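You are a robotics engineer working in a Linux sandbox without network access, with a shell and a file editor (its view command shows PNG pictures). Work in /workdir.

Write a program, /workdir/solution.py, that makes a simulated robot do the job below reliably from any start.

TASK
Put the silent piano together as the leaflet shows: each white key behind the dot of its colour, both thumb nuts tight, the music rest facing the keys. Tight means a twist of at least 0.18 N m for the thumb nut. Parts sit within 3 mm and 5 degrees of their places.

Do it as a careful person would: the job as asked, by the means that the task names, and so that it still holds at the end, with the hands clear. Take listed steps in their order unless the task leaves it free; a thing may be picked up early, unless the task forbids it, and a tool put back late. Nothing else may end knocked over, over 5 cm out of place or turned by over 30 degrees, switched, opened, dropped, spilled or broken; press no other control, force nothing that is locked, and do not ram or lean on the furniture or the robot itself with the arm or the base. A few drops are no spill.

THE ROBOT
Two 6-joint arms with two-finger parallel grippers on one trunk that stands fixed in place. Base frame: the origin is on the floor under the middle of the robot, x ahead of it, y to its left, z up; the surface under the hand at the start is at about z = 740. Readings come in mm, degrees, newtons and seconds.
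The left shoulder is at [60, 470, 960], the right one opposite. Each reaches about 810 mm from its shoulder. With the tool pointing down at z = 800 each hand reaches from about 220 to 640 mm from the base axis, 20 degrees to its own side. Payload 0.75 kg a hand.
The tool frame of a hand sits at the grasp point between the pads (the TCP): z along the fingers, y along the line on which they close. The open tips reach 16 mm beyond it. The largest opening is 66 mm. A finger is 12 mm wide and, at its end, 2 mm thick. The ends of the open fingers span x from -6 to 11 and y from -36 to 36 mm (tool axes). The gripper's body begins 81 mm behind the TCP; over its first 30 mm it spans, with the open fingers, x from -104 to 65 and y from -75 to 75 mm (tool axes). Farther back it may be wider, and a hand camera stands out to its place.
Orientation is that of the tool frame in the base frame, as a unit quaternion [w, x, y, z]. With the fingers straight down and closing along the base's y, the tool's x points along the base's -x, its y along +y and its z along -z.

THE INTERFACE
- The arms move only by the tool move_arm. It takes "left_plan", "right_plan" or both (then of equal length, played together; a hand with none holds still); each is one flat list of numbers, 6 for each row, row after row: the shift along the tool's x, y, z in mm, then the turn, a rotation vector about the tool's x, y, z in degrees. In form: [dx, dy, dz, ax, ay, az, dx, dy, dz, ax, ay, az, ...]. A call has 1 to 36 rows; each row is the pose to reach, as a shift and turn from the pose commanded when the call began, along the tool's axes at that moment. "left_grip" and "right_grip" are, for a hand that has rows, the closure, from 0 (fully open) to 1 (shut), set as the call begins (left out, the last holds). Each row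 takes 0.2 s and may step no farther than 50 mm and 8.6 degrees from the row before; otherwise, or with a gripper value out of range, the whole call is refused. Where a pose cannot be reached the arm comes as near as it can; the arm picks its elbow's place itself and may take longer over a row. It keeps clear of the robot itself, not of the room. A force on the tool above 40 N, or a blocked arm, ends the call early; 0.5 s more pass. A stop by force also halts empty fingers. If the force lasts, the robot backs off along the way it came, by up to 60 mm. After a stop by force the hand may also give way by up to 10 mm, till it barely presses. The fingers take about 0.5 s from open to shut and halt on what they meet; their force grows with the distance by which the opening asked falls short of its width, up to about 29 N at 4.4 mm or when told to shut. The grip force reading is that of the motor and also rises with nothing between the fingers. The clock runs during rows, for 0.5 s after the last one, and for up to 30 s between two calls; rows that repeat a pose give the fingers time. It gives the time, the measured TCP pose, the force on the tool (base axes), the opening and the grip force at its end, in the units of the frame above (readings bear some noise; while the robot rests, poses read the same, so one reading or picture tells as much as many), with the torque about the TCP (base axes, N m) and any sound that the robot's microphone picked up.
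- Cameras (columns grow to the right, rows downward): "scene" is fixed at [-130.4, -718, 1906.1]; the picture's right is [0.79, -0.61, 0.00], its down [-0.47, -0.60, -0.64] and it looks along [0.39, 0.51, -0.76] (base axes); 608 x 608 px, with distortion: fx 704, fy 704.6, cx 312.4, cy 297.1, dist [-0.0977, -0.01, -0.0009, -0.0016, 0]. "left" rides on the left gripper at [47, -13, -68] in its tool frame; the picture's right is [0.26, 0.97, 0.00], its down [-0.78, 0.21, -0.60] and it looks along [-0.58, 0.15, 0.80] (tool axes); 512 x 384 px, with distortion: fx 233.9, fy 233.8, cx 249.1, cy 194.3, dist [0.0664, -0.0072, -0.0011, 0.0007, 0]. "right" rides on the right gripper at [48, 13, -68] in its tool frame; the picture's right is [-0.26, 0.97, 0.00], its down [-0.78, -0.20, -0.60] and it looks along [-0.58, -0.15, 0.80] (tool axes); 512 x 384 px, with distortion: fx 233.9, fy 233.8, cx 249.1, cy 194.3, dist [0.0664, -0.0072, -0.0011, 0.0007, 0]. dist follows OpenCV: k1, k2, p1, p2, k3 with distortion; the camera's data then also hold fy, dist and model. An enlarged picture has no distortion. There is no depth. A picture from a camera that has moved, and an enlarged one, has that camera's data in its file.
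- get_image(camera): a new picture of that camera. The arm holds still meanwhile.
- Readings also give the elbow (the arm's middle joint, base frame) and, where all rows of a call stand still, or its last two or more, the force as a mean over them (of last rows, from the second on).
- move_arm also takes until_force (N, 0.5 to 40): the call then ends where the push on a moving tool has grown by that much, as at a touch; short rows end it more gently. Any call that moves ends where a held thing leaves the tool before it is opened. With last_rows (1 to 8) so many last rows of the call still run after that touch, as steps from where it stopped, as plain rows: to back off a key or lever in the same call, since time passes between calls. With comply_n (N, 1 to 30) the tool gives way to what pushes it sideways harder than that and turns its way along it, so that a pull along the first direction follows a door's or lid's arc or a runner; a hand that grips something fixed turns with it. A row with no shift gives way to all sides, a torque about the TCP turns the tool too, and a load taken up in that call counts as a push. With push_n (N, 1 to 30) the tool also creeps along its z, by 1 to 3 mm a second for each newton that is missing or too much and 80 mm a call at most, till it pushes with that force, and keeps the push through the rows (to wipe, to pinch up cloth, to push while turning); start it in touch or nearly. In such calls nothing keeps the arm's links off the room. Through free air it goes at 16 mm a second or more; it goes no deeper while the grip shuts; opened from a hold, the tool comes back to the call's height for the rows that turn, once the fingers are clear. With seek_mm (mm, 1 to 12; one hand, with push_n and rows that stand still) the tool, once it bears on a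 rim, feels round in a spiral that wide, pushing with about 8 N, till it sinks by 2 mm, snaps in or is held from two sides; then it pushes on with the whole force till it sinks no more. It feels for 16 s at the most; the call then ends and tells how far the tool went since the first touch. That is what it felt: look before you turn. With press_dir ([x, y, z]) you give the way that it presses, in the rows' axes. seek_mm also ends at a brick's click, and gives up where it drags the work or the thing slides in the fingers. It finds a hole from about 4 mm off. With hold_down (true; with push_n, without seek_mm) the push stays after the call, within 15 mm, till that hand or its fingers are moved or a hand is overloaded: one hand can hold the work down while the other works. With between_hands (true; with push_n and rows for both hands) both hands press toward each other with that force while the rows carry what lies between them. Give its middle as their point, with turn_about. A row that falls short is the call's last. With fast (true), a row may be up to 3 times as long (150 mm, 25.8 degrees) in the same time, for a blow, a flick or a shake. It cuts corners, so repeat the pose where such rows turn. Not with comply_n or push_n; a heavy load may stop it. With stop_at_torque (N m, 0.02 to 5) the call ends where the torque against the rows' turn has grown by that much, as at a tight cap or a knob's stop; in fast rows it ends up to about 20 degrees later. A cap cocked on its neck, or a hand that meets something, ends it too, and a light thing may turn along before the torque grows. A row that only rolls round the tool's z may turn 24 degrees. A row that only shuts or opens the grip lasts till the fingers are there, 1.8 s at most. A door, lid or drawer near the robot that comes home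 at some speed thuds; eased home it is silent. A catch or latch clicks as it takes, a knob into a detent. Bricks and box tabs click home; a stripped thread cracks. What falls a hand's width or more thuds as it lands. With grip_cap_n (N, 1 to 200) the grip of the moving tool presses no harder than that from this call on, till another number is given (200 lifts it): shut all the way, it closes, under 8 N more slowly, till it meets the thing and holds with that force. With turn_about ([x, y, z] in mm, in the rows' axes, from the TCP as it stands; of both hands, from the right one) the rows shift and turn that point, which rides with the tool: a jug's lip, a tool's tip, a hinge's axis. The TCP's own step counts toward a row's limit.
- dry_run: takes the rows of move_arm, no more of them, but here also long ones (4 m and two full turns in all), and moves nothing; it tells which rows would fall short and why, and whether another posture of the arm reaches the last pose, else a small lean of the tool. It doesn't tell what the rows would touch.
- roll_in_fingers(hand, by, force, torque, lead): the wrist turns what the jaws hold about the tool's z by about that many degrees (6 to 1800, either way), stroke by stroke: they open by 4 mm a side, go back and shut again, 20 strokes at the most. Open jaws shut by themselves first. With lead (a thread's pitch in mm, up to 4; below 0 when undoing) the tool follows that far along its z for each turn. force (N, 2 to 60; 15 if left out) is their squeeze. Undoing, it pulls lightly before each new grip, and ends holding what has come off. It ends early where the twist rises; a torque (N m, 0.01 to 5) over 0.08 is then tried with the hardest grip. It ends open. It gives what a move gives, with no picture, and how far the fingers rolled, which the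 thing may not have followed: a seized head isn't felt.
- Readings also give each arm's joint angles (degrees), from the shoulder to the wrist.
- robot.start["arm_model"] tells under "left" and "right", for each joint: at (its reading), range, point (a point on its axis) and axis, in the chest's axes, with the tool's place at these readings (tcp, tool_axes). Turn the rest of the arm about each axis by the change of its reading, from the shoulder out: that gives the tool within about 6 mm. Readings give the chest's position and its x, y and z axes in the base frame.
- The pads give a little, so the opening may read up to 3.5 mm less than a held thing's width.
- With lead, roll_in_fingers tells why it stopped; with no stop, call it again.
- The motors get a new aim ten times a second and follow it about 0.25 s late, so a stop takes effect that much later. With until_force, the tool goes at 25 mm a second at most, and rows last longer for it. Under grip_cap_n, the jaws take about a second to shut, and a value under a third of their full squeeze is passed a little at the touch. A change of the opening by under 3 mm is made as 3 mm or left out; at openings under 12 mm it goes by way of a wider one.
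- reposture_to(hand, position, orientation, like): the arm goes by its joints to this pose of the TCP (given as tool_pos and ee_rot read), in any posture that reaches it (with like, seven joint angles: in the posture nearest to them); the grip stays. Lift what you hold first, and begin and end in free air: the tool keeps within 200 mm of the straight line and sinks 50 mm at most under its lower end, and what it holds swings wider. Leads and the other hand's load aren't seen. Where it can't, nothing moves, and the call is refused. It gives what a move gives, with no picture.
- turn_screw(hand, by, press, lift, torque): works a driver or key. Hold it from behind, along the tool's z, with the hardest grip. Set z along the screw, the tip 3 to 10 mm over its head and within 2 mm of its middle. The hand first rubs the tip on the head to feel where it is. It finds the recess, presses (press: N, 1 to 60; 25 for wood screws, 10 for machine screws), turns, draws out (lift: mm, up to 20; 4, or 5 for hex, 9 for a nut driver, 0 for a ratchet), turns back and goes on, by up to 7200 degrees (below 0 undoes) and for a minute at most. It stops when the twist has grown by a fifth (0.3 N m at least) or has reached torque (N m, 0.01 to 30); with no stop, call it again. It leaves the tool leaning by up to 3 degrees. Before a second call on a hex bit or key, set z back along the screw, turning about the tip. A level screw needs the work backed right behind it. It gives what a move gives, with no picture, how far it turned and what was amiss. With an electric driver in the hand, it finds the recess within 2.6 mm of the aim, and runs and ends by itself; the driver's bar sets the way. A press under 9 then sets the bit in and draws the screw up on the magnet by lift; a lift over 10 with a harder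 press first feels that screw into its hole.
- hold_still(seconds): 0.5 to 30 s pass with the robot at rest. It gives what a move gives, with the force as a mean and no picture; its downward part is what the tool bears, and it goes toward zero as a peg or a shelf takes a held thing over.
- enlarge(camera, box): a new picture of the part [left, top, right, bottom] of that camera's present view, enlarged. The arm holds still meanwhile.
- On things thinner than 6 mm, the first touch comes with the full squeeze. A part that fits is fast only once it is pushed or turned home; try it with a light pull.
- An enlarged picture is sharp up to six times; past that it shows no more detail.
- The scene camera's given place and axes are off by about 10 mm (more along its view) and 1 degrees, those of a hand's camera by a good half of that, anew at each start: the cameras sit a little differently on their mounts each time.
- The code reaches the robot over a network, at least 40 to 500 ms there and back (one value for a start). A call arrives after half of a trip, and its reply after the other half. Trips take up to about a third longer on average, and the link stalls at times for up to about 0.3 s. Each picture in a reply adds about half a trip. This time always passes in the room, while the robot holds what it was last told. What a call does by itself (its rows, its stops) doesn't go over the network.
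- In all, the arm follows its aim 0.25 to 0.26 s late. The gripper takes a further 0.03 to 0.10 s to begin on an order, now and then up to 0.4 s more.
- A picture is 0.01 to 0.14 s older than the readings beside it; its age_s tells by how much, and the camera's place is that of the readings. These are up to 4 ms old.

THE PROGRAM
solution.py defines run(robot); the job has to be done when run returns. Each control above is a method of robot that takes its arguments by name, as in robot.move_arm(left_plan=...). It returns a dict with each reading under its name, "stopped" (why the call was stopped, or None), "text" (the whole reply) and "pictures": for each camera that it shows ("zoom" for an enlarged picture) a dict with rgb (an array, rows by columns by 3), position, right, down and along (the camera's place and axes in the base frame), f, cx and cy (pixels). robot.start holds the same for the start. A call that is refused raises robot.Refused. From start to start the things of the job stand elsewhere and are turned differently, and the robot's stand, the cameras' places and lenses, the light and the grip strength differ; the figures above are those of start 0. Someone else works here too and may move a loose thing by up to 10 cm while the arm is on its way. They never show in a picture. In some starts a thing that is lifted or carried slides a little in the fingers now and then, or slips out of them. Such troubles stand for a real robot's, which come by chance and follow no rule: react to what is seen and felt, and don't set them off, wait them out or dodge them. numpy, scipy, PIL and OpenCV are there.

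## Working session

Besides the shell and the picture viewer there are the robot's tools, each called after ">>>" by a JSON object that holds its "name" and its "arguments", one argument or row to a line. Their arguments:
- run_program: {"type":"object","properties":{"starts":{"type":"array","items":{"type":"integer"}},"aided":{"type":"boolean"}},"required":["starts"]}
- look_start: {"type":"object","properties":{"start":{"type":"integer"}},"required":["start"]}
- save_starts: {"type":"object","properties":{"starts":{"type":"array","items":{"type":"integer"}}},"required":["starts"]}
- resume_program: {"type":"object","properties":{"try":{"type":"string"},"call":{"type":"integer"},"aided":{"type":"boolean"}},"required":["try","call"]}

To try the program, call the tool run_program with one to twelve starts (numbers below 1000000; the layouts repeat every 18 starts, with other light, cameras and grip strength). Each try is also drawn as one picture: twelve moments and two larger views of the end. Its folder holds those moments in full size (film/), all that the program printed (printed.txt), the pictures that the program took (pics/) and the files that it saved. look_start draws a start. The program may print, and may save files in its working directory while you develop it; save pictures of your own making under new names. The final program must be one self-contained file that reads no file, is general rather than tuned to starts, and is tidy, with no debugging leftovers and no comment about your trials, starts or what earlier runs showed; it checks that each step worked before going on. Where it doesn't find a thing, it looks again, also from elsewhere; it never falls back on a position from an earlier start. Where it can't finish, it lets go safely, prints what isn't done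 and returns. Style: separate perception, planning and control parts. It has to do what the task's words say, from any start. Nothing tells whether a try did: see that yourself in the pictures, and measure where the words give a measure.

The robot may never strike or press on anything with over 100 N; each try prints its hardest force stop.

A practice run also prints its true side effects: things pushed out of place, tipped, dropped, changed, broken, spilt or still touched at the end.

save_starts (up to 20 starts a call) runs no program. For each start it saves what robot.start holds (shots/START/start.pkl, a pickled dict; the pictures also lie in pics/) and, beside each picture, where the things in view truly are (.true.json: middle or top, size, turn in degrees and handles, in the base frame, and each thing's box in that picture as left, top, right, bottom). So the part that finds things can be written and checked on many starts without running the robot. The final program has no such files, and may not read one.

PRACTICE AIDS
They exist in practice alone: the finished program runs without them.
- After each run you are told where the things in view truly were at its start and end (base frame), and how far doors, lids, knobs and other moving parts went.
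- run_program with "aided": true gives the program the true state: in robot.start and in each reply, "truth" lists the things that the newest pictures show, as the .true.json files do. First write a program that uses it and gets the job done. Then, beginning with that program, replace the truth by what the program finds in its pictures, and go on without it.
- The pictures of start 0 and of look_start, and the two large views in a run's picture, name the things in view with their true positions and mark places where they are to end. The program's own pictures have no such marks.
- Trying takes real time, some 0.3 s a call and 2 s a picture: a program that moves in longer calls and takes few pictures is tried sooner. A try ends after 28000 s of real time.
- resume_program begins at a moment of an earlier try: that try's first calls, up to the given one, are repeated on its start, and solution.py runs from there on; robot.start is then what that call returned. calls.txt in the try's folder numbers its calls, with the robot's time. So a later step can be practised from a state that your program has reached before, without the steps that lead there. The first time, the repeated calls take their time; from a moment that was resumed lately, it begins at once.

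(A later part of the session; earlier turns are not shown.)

View /workdir/tmp/v.png

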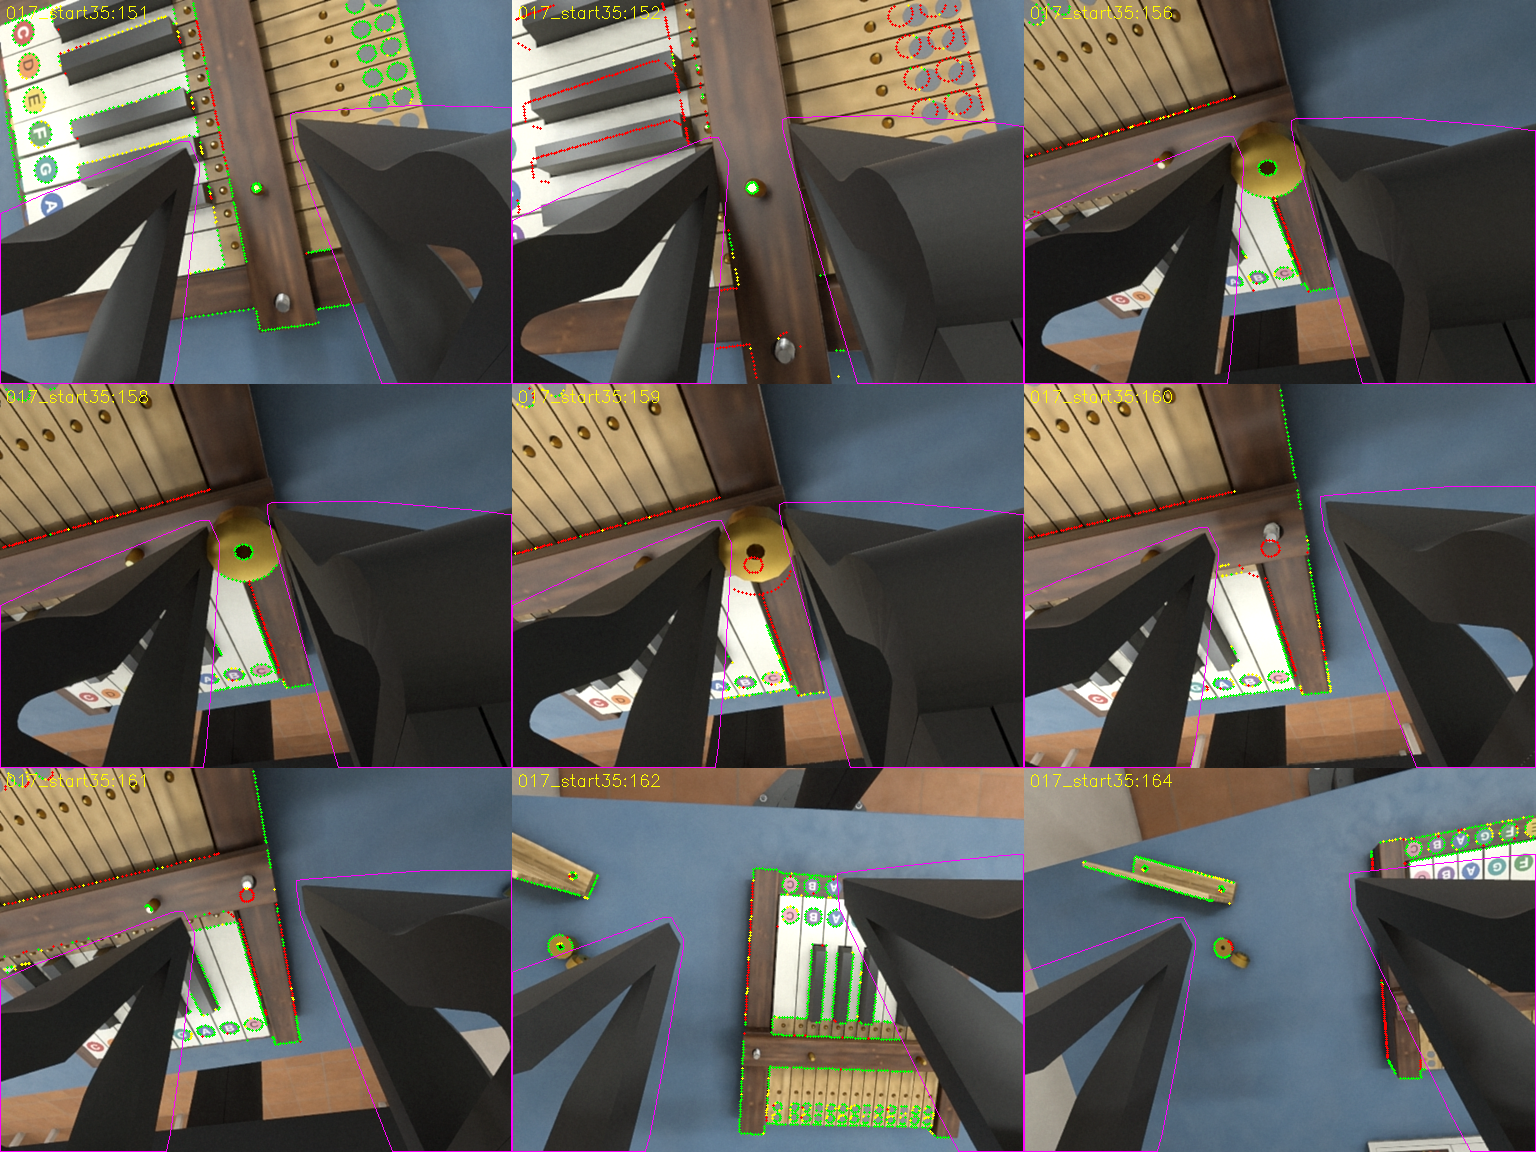

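```bash
cd /workdir; wc -l src/*.py; cat build.sh; cat src/a_geometry.py src/b_parts.py
```

```text
   213 src/a_geometry.py
   336 src/b_parts.py
   362 src/c_fit.py
   478 src/d_scene.py
   162 src/e_plan.py
   325 src/f_moves.py
   165 src/g_arm.py
   125 src/h_job.py
   530 src/i_job.py
  2696 total
#!/bin/sh
# ./build.sh [experiment]  -> solution.py
cd /workdir; cat src/*.py > solution.py
if [ -n "$1" ]; then cat dev/trace.py dev/$1.py >> solution.py; fi
python3 -m py_compile solution.py
from collections import Counter, namedtuple
from contextlib import suppress
from copy import copy
from functools import cached_property, lru_cache
from itertools import combinations, product

import cv2
import numpy as np
from scipy.spatial import ConvexHull, KDTree
from scipy.spatial.transform import Rotation

HANDS = ("left", "right")
UP = np.array([0.0, 0.0, 1.0])


class Trouble(Exception):
    """A step didn't go as planned; the job looks again and retries."""


class Stopped(Trouble):
    """A move ended early: at a touch, at a torque, or because the load left the hand."""


# ======================================================================
# Geometry.  Lengths are in mm; poses are 4 x 4 matrices.
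# ======================================================================

def pose(position=(0, 0, 0), rotation=None):
    """One pose, or a stack of them for a stack of positions."""
    T = np.tile(np.eye(4), np.shape(position)[:-1] + (1, 1))
    T[..., :3, 3] = position
    if rotation is not None:
        T[..., :3, :3] = rotation
    return T


def turn(axis, degrees):
    """The pose that turns about the x, y or z axis."""
    c, s = np.cos(np.radians(degrees)), np.sin(np.radians(degrees))
    i, j = {"x": (1, 2), "y": (2, 0), "z": (0, 1)}[axis]
    T = np.eye(4)
    T[i, i], T[i, j], T[j, i], T[j, j] = c, -s, s, c
    return T


def shift(x=0.0, y=0.0, z=0.0):
    return pose((x, y, z))


def raised(T, height):
    return shift(z=height) @ T


def inverse(T):
    return pose(-T[:3, :3].T @ T[:3, 3], T[:3, :3].T)


def apply(T, points):
    return np.asarray(points, float) @ T[:3, :3].T + T[:3, 3]


def from_vector(v):
    """The pose of a shift (mm) and a rotation vector (degrees)."""
    return pose(v[..., :3], Rotation.from_rotvec(np.radians(v[..., 3:])).as_matrix())


def to_vector(T):
    return np.r_[T[:3, 3], np.degrees(Rotation.from_matrix(T[:3, :3]).as_rotvec())]


def between(A, B, fraction):
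    """The pose that far along the straight way from A to B."""
    return A @ from_vector(to_vector(inverse(A) @ B) * fraction)


def gap(A, B):
    """Distance (mm) and angle (degrees) between two poses."""
    v = to_vector(inverse(A) @ B)
    return np.linalg.norm(v[:3]), np.linalg.norm(v[3:])


def stations(A, B, spacing):
    """Poses along the straight way from A to B, at most `spacing` mm apart; the last is B."""
    return [between(A, B, fraction) for fraction in np.linspace(0, 1, int(gap(A, B)[0] / spacing) + 2)[1:]]


def yaw_of(T):
    return np.degrees(np.arctan2(T[1, 0], T[0, 0]))


def lean_of(T):
    return np.degrees(np.arccos(np.clip(T[2, 2], -1, 1)))


def wrap(degrees):
    return (degrees + 180.0) % 360.0 - 180.0


def unit(v):
    return v / np.maximum(np.linalg.norm(v, axis=-1, keepdims=True), 1e-9)


def orthonormal(R):
    u, _, vt = np.linalg.svd(R)
    return u @ vt


def adjoint(T):
    """Takes a small shift and turn given in T's axes to the axes that T is given in."""
    A = np.zeros((6, 6))
    A[:3, :3] = A[3:, 3:] = T[:3, :3]
    A[:3, 3:] = np.cross(T[:3, 3], T[:3, :3], axisb=0, axisc=0) * np.radians(1)
    return A


def spread_of(*deviations):
    """The covariance of a pose with these deviations in x, y, z (mm) and about them (degrees)."""
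    return np.diag(np.square(np.ravel(deviations)).astype(float))


def grid(*axes):
    return np.stack(np.meshgrid(*axes, indexing="ij"), axis=-1).reshape(-1, len(axes))


def pointing(position, yaw=0.0, tilt=0.0, roll=0.0):
    """A tool pose with the fingers down, the camera toward `yaw` and the tips tilted that way."""
    return pose(position) @ turn("z", yaw) @ turn("x", roll) @ turn("y", -tilt) @ turn("x", 180)


class Chain:
    """Kinematics of one arm with its elbow up.

    `errors` holds what the readings don't tell: six joint offsets, the camera's
    misplacement on its mount and the shoulder's misplacement on the trunk.
    """

    LOW = np.array([-120.0, -100.0, 14.0, -150.0, 14.0, -172.0])
    HIGH = np.array([120.0, 68.0, 160.0, 150.0, 122.0, 172.0])
    AXES = (2, 1, 1, 2, 1, 2)
    CRANK, UPPER, FORE, HAND, FULL_SPAN = 59.55, 300.0, 300.0, 199.7, 594.0

    def __init__(self, shoulder, mount=None):
        self.shoulder = np.asarray(shoulder, float)
        self.mount = mount
        self.errors = np.zeros(18)

    def base(self):
        return pose(self.shoulder) @ from_vector(self.errors[12:])

    def frames(self, q):
        """The frames of the six joints and of the tool."""
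        links = (shift(), shift(), shift(self.CRANK, 0, self.UPPER), shift(0, 0, self.FORE), shift(), shift())
        frames, T = [], self.base()
        for link, axis, angle in zip(links, self.AXES, q + self.errors[:6]):
            T = T @ link @ turn("xyz"[axis], angle)
            frames.append(T)
        return frames + [T @ shift(0, 0, self.HAND)]

    def tool(self, q):
        return self.frames(q)[-1]

    def camera_in_tool(self):
        return self.mount @ from_vector(self.errors[6:12])

    def camera(self, q):
        return self.tool(q) @ self.camera_in_tool()

    def jacobian(self, q, at):
        """How a frame `at` that rides on the hand moves, in its own axes, with each joint."""
        return np.stack([adjoint(inverse(at) @ frame)[:, 3 + axis]
                         for frame, axis in zip(self.frames(q), self.AXES)], axis=1)

    def sensitivity(self, q):
        """How the camera moves, in its own axes, with each of the errors."""
        camera = self.camera(q)
        return np.hstack([self.jacobian(q, camera), np.eye(6), adjoint(inverse(camera) @ self.base())])

    def joints(self, T):
        """Joint angles for one tool pose or a stack of them; NaN where the arm is too short."""
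        T = inverse(self.base()) @ T
        x, y, z = np.moveaxis(T[..., :3, 3] - self.HAND * T[..., :3, 2], -1, 0)
        upper, crank = np.hypot(self.CRANK, self.UPPER), np.arctan2(self.CRANK, self.UPPER)
        span = np.sqrt(x * x + y * y + z * z)
        with np.errstate(invalid="ignore"):
            bend = np.arccos((span ** 2 - upper ** 2 - self.FORE ** 2) / (2 * upper * self.FORE))
            lift = np.arctan2(np.hypot(x, y), z) \
                - np.arccos((span ** 2 + upper ** 2 - self.FORE ** 2) / (2 * upper * span))
        waist, pitch = np.arctan2(y, x), lift + bend
        c, s, cp, sp = np.cos(waist), np.sin(waist), np.cos(pitch), np.sin(pitch)
        forearm = np.stack([np.stack([c * cp, s * cp, -sp], -1), np.stack([-s, c, 0 * c], -1),
                            np.stack([c * sp, s * sp, cp], -1)], -2)
        R = forearm @ T[..., :3, :3]
        angles = [waist, lift - crank, bend + crank, np.arctan2(R[..., 1, 2], R[..., 0, 2]),
                  np.arccos(np.clip(R[..., 2, 2], -1, 1)), np.arctan2(R[..., 2, 1], -R[..., 2, 0])]
        return np.degrees(np.stack(angles, -1)) - self.errors[:6]

    def hoisted(self, T, height):
        """The tool pose that much higher, drawn in toward the shoulder where the arm would be too short."""
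        wrist = apply(T, (0, 0, -self.HAND)) - self.shoulder
        widest = np.sqrt(max(max(wrist @ wrist, self.FULL_SPAN ** 2) - (wrist[2] + height) ** 2, 0))
        return pose(height * UP - max(np.hypot(*wrist[:2]) - widest, 0) * unit(wrist * (1, 1, 0))) @ T

    def slack(self, q):
        """Degrees to the nearest joint limit; negative beyond it."""
        return np.nan_to_num(np.minimum(q - self.LOW, self.HIGH - q).min(-1), nan=-99.0)

    def gravity(self, q):
        """The torque (N m) that the arm's weight puts on each joint."""
        frames = self.frames(q)
        masses = ((1, (30, 0, 200), 0.8), (2, (0, 0, 130), 0.55), (4, (0, 0, 30), 0.3), (5, (-10, 0, 100), 0.6))
        return np.array([sum(np.cross(apply(frames[link], middle) - frame[:3, 3], -9.8e-3 * mass * UP) @ frame[:3, axis]
                             for link, middle, mass in masses if link >= joint)
                         for joint, (frame, axis) in enumerate(zip(frames, self.AXES))])


# ======================================================================
# The parts: their shapes, colours and places on the bed
# ======================================================================

TABLE, IVORY, WOOD, EBONY, WALNUT, FELT, BRASS, STEEL, LEAD, HOLE, BORE, UNKNOWN, DOT = range(13)
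DOT_NAMES = ("red", "orange", "yellow", "green", "teal", "blue", "purple", "pink")
COLOURS = np.array([
    (100, 122, 141), (214, 215, 213), (186, 163, 115), (56, 56, 54), (108, 85, 67), (152, 73, 75),
    (175, 145, 60), (185, 186, 186), (132, 133, 132), (30, 22, 15), (105, 82, 48), (100, 100, 100),
    (170, 82, 80), (212, 148, 90), (218, 203, 100), (90, 145, 92), (76, 148, 150), (72, 104, 164),
    (122, 94, 156), (212, 158, 176)], np.float32)

TABLE_Z = 740.0
PIN_X = np.r_[-30.8 - 13.99 * np.arange(4, -1, -1), -23.5 + 94 / 7 * (np.arange(7) + 0.5), 82.25]
WHITE_PINS, BLACK_PINS = (0, 2, 4, 5, 7, 9, 11, 12), (1, 3, 6, 8, 10)
PIN_Y, PIN_PITCH, PIN_TOP, KEY_SEAT, KEY_HEIGHT = 20.0, 74.0, 41.5, 23.5, 15.0
STUD_X, STUD_Y, STUD_TOP, RAIL_SEAT, RAIL_HEIGHT = 109.0, 43.0, 65.0, 43.0, 14.0
PEG_X, PEG_TOP = 55.0, 23.6
NUT_SIZE, NUT_HEIGHT = 25.5, 14.0
DOT_Y = -114.0
STEPS = ("white", "black", "rail", "nut", "rest")


def level(T):
    """The nearest pose that stands flat on the table."""
    return shift(*T[:2, 3], TABLE_Z) @ turn("z", yaw_of(T))


def stands_flat(T):
    return lean_of(T) < 4 and abs(T[2, 3] - TABLE_Z) < 5


class Solid:
    """A box or an upright cylinder of one material. `play` is how far (mm) it may lie from where it is thought to."""

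    def __init__(self, frame, half, material, round=False, edges=True, bevel=0.0, play=0.0):
        self.frame, self.from_part = frame, inverse(frame)
        self.half, self.material = np.asarray(half, float), material
        self.round, self.edges, self.bevel, self.play = round, edges, bevel, play

    def moved(self, T, play):
        return Solid(T @ self.frame, self.half, self.material, self.round, self.edges, self.bevel, play)

    def corners(self):
        return apply(self.frame, grid((-1, 1), (-1, 1), (-1, 1)) * self.half)

    def outline(self):
        """Points on the edges, in units of the half sizes, and the edges' directions there."""
        if not self.edges:
            return np.zeros((0, 3)), np.zeros((0, 3))
        if self.round:
            a = np.linspace(0, 2 * np.pi, max(20, int(self.half[0] * 4)), endpoint=False)
            return np.c_[np.cos(a), np.sin(a), np.ones_like(a)], np.c_[-np.sin(a), np.cos(a), 0 * a]
        points, tangents = [], []
        for axis in range(3):
            steps = np.linspace(-1, 1, int(self.half[axis] / 0.7) + 1)[1:-1]
            points.append(np.roll(grid((-1, 1), (-1, 1), steps), axis + 1, axis=1))
            tangents.append(np.tile(np.eye(3)[axis], (len(points[-1]), 1)))
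        return np.concatenate(points), np.concatenate(tangents)


def box(x, y, z, material, edges=True, bevel=0.0):
    low, high = np.array([x, y, z], float).T
    return Solid(pose((low + high) / 2), np.abs(high - low) / 2, material, False, edges, bevel)


def post(x, y, z, diameter, material, edges=True):
    return Solid(shift(x, y, sum(z) / 2), (diameter / 2, diameter / 2, (z[1] - z[0]) / 2), material, True, edges)


def disc(x, y, z, diameter, material):
    return post(x, y, (z - 0.5, z + 0.05), diameter, material)


class Shape:
    """A rigid body made of solids, with the points of its edges."""

    def __init__(self, solids):
        self.solids = solids
        points, tangents, outward, traits = [], [], [], []
        for solid in solids:
            at, along = solid.outline()
            points.append(apply(solid.frame, at * solid.half))
            tangents.append(along @ solid.frame[:3, :3].T)
            outward.append((at * (1 - np.abs(along))) @ solid.frame[:3, :3].T)
            size = 2 * solid.half[0] if solid.round else 99.0
            traits.append(np.tile((size, solid.bevel, solid.play), (len(at), 1)))
        self.points, self.tangents, self.outward = map(np.concatenate, (points, tangents, outward))
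        self.sizes, self.bevels, plays = np.concatenate(traits).T
        self.plays = np.maximum(plays, self.bevels * np.where(self.points[:, 2] < 0.1, 0.8, 0.35))
        corners = np.concatenate([solid.corners() for solid in solids])
        self.low, self.high = corners.min(0), corners.max(0)
        self.middle, self.extent = (self.high + self.low) / 2, (self.high - self.low) / 2

    def contains(self, points, margin):
        return np.any([(np.abs(apply(solid.from_part, points)) < solid.half + margin).all(-1) for solid in self.solids], axis=0)

    def moved(self, T):
        return Shape([solid.moved(T, solid.play) for solid in self.solids])

    def padded(self, x, y):
        """The bounding box, with so much room added at its sides."""
        return Shape([box(*np.c_[self.low - (x, y, 0), self.high + (x, y, 0)], UNKNOWN, False)])

    def lies(self):
        """The poses in which the shape can rest on a flat top, upright first, in axes that
        have their origin under its centre and their x along it."""
        centre = np.average([solid.frame[:3, 3] for solid in self.solids], 0, [solid.half.prod() for solid in self.solids])
        faces = ConvexHull(np.concatenate([solid.corners() for solid in self.solids])).equations
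        depths, along, lies = -faces @ np.r_[centre, 1], np.eye(3)[self.extent[:2].argmax()], {}
        for roll in range(0, 360, 45):
            up = Rotation.from_rotvec(np.radians(roll) * along).apply(UP)
            for _ in range(6):
                face = np.argmin(faces[:, :3] @ up / depths)
                up = -faces[face, :3]
            across = unit(np.cross(up, along))
            rotation = np.array([np.cross(across, up), across, up])
            lies.setdefault(tuple(np.round(3 * up)), pose(depths[face] * UP - rotation @ centre, rotation))
        return list(lies.values())


def bed_shape():
    """The key bed: x runs to the player's right, y from the dots to the back."""
    inner = (-95.5, 95.5)
    solids = [box((-122, 122), (-140, 140), (0, 10.5), WALNUT, bevel=1.5),
              box(inner, (-140, -117), (0, 22), WALNUT, bevel=1.5),
              box(inner, (-102, -84), (10.5, 14.3), FELT)]
    for y in ((15, 25), (88, 126)):
        solids += [box(inner, y, (10.5, KEY_SEAT - 1.5), WALNUT, False), box(inner, y, (KEY_SEAT - 1.5, KEY_SEAT), FELT)]
    for side in (-1, 1):
        cheek = (side * 95.5, side * 122)
        solids += [box(cheek, (-140, 27), (0, 31.4), WALNUT, bevel=1.5),
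                   box(cheek, (27, 140), (0, RAIL_SEAT), WALNUT, bevel=1.5),
                   post(side * STUD_X, STUD_Y, (RAIL_SEAT, STUD_TOP), 6, UNKNOWN, False)]
    solids += [disc((i - 3.5) * 23.5, -128.3, 22, 17, DOT + i) for i in range(8)]
    solids += [post(x, y, (KEY_SEAT, PIN_TOP), 4, UNKNOWN, False) for x in PIN_X for y in (PIN_Y, PIN_Y + PIN_PITCH)]
    return Shape(solids)


def head_offset(note):
    return (note - 3.5) * 23.5 - PIN_X[WHITE_PINS[note]]


def stem_width(note):
    return 13.4 if note < 3 else 12.7 if note < 7 else 22.5


def key_tail(width):
    """The wooden half of a key, whose origin is under its front hole."""
    return [box((-width / 2, width / 2), (-8, 111), (0, KEY_HEIGHT), WOOD, bevel=0.4),
            disc(0, 0, KEY_HEIGHT, 4.6, BORE), disc(0, PIN_PITCH, KEY_HEIGHT, 4.6, BORE),
            disc(0, 91, KEY_HEIGHT, 9.1, LEAD), disc(0, 103, KEY_HEIGHT, 9.1, LEAD)]


def white_key_shape(note):
    width, head = stem_width(note), head_offset(note)
    return Shape(key_tail(width) + [
        box((-width / 2, width / 2), (-87, -8), (0, KEY_HEIGHT), IVORY, bevel=0.4),
        box((head - 11.25, head + 11.25), (-134, -87), (0, KEY_HEIGHT), IVORY, bevel=0.4),
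        disc(head, DOT_Y, KEY_HEIGHT, 16.9, DOT + note)])


def black_key_shape():
    return Shape(key_tail(12.4) + [box((-6.2, 6.2), (-85, -8), (0, KEY_HEIGHT), EBONY),
                                   box((-5.1, 5.1), (-80, -8), (KEY_HEIGHT, 26), EBONY)])


def rail_shape():
    solids = [box((-122, 122), (-14, 14), (0, RAIL_HEIGHT), WALNUT, bevel=1.0)]
    for side in (-1, 1):
        solids += [disc(side * STUD_X, 0, RAIL_HEIGHT, 7.7, HOLE),
                   post(side * PEG_X, 0, (RAIL_HEIGHT, PEG_TOP), 6, HOLE, False), disc(side * PEG_X, 0, PEG_TOP, 3.5, BRASS)]
    return Shape(solids)


def nut_shape():
    return Shape([post(0, 0, (0, NUT_HEIGHT), NUT_SIZE, BRASS), disc(0, 0, NUT_HEIGHT, 6.2, HOLE)])


def rest_shape():
    """The music rest, whose origin is midway between its holes; its ledge faces -y."""
    return Shape([box((-72, 72), (-12, 16), (0, 10), WOOD, bevel=0.8),
                  box((-70, 70), (10.5, 15.5), (10, 85.5), WOOD, bevel=0.8)]
                 + [disc(side * PEG_X, 0, 10, 7, BORE) for side in (-1, 1)])


class Seat:
    """A place on the bed for a part whose `holes` go `depth` mm down over pins; `turns` fit equally well."""

    def __init__(self, kind, position, holes, depth, turns=(0,), note=None, play=0.5):
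        self.kind, self.note, self.pose, self.depth, self.play = kind, note, pose(position), depth, play
        self.holes, self.turns = np.array(holes, float), np.stack([turn("z", yaw) for yaw in turns])

    def poses(self, bed):
        return bed @ self.pose @ self.turns

    def nearest(self, bed, T):
        return max(self.poses(bed), key=lambda goal: goal[:3, 0] @ T[:3, 0])

    def offsets(self, bed, T):
        """How far each hole of a part at T lies from its place."""
        return apply(inverse(self.nearest(bed, T)) @ T, self.holes) - self.holes


def seats_on_bed():
    key_holes, key_depth = [(0, 0, 0), (0, PIN_PITCH, 0)], PIN_TOP - KEY_SEAT
    rail_top = RAIL_SEAT + RAIL_HEIGHT
    return [*(Seat("white", (PIN_X[pin], PIN_Y, KEY_SEAT), key_holes, key_depth, note=note)
              for note, pin in enumerate(WHITE_PINS)),
            *(Seat("black", (PIN_X[pin], PIN_Y, KEY_SEAT), key_holes, key_depth) for pin in BLACK_PINS),
            Seat("rail", (0, STUD_Y, RAIL_SEAT), [(-STUD_X, 0, 0), (STUD_X, 0, 0)], STUD_TOP - RAIL_SEAT, (0, 180), play=2.0),
            *(Seat("nut", (x, STUD_Y, rail_top), [(0, 0, 0)], STUD_TOP - rail_top, range(0, 360, 15))
              for x in (-STUD_X, STUD_X)),
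            Seat("rest", (0, STUD_Y, rail_top), [(-PEG_X, 0, 0), (PEG_X, 0, 0)], PEG_TOP - RAIL_HEIGHT, play=1.5)]


def finger_corners(opening):
    """For each finger, in the tool's axes, the corners of a hull around it."""
    levels = (((-1.5, 8.5), (0, 2), 16), ((-20, 20), (3.5, 18), -25), ((-27, 24), (5, 23), -42),
              ((-27, 22), (5, 30), -45), ((-27, 22), (5, 36), -53), ((-27, 22), (5, 36), -60))
    section = [(x, y, z) for xs, ys, z in levels for x in xs for y in ys]
    return [(np.array(section, float) + (0, opening / 2, 0)) * (1, side, 1) for side in (-1, 1)]


def carriage_corners(opening):
    """The corners of the slides that carry the fingers."""
    return [grid((-45, -5), side * (opening / 2 + np.array([12, 70])), (-58, -44)) for side in (-1, 1)]


@lru_cache
def hand_points(opening):
    """Points on the hand in the tool's axes: those on the fingers' ends, and all the others."""
    ends, others = [], []
    for corners in finger_corners(opening):
        levels = corners.reshape(-1, 4, 3)
        for fraction in np.r_[0:0.6:0.075, 0.75, 1.0]:
            a, b, c, d = levels[0] + fraction * (levels[1] - levels[0])
            ring = np.concatenate([np.linspace(a, c, 5), np.linspace(b, d, 5)])
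            (ends if fraction < 0.6 else others).append(ring)
        others.append(levels[2])
    others += [grid((-25, 0, 22), np.linspace(-78, 78, 12), [-66]),
               grid((45, 65), (-26, 0, 26), [-62]),
               grid((-45, -60, -75, -90, -105), np.linspace(-33, 33, 5), [-88]),
               grid([-120], (-33, 0, 33), [-112])]
    return np.concatenate(ends), np.concatenate(others)


PAD = shift(3.6, 0, 15.5)


@lru_cache
def hand_bulk():
    """Points all through the room that a hand takes up with its wrist."""
    return np.concatenate([*hand_points(40), *carriage_corners(40),
                           grid(np.linspace(-104, 65, 9), np.linspace(-75, 75, 8), np.linspace(-85, -205, 7))])


def hands_apart(first, second):
    """Whether two hands at these tool poses keep clear of each other."""
    distances, _ = KDTree(hand_bulk()).query(apply(inverse(first) @ second, hand_bulk()), distance_upper_bound=26)
    return np.isinf(distances).all()


class Grasp:
    """A way to hold a part: `hold` is the tool's pose in the part's axes. Only an `exact` one serves to seat it.

    The tips' place and the angles are given in `frame`, whose z points out of the face that the hand comes from.
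    """

    def __init__(self, tips, yaw, tilt, width, cost, pad=PAD, exact=True, frame=None):
        hold = pointing(tips, yaw, tilt) @ inverse(pad)
        hold[2, 3] += tips[2] - apply(hold @ PAD, [(-4.7, 0, 0), (4.7, 0, 0)])[:, 2].min()
        self.rescue, frame = frame is not None, shift() if frame is None else frame
        self.hold, self.outward, self.quarter_turns = frame @ hold, frame[:3, 2], round(lean_of(frame) / 90)
        self.tilt, self.width, self.cost, self.exact = tilt, width, cost, exact
        self.opening, self.release = max(width + 13, 24.0), max(width + 7, 16.0)

    def tool(self, T, back=0.0):
        """The tool's pose for a part at T, drawn back from it by so much."""
        return T @ pose(back * self.outward) @ self.hold


def rescue_grasps(middle, width, height, sides=(0, 90, 180, 270)):
    """Holds from all sides on a fallen part, at a cross-section whose `middle` has x along the part."""
    grasps, outboard = [], middle[:3, 0] @ middle[:3, 3]
    for side, yaw, tilt in product(sides, (0, 180), (-25, 0, 18, 33)):
        across, deep = (height, width) if side % 180 else (width, height)
        cost = abs(tilt - 10) / 50 + max(outboard * (-1 if yaw else 1) - 30, 0) / 40
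        grasps += [Grasp((0, 0, deep / 2 - bite), yaw, tilt, across, cost + 2 * (bite < 6), exact=False, frame=middle @ turn("x", side))
                   for bite in (min(deep - 4, 12), 5.5)]
    return grasps


def key_rescues(sections):
    return [grasp for y, width, height in sections
            for grasp in rescue_grasps(shift(0, y, height / 2) @ turn("z", 90), width, height)]


def key_grasps(width, height, stations):
    return [Grasp((0, y, height), yaw, tilt, width, abs(y - 38) / 80 + abs(tilt - 20) / 50 + 0.4 * (yaw < 0))
            for y in stations for yaw in (90, -90) for tilt in (-25, -12, 0, 12, 22, 30, 38)]


def white_key_grasps(note):
    head = [Grasp((head_offset(note), -100, 8.5), yaw, tilt, 22.5, 2.5) for yaw in (90, -90) for tilt in (-25, 0, 22, 35)]
    return key_grasps(stem_width(note), 8.5, (-68, -52, -36, -20, 22, 38, 54, 92)) + head \
        + key_rescues([(y, stem_width(note), KEY_HEIGHT) for y in (-65, -35, 20, 50, 90)])


@lru_cache
def black_key_grasps():
    return key_grasps(12.4, 9.5, (-72, -56, -40, -24, 22, 38, 54, 92)) \
        + key_rescues([(y, 12.4, 26.0 if y < 0 else KEY_HEIGHT) for y in (-62, -28, 22, 55, 92)])


def rail_grasps():
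    by_peg = [Grasp((x, 0, RAIL_HEIGHT + 1.5), yaw, tilt, 6.0, 4.0, exact=False)
              for x in (-PEG_X, PEG_X) for yaw in (90, -90) for tilt in (-12, 0, 12)]
    fallen = [grasp for x in (-88, -25, 25, 88) for grasp in rescue_grasps(shift(x, 0, RAIL_HEIGHT / 2), 28.0, RAIL_HEIGHT)]
    return by_peg + fallen + [Grasp((x, 0, 3.0), yaw, tilt, 28.0, (x / 50) ** 2 + abs(tilt - 15) / 50)
                     for x in range(-80, 81, 20) for yaw in (0, 180) for tilt in (-25, -12, 0, 12, 22, 30, 38)]


def rest_grasps():
    by_ledge = [grasp for x in (-62, -30, 30, 62) for grasp in rescue_grasps(shift(x, 2, 5), 28.0, 10.0, [90])]
    return by_ledge + [Grasp((x, 13, 66), yaw, tilt, 5.0, abs(x) / 100 + abs(tilt - 15) / 50)
            for x in (-55, -28, 0, 28, 55) for yaw in (0, 180) for tilt in (-30, -15, 0, 15, 30, 42, 52)]


@lru_cache
def nut_grasps():
    """An upright hand has the nut on its roll axis; a leaning one has it across the middle of the pads."""
    return [Grasp((0, 0, 3.5), yaw, -tilt, NUT_SIZE, tilt / 6 + bool(tilt), PAD @ shift(z=-2) if tilt else shift(z=15.5))
            for yaw in range(0, 360, 30) for tilt in (0, 8, 14, 20, 26, 32, 37)]
```

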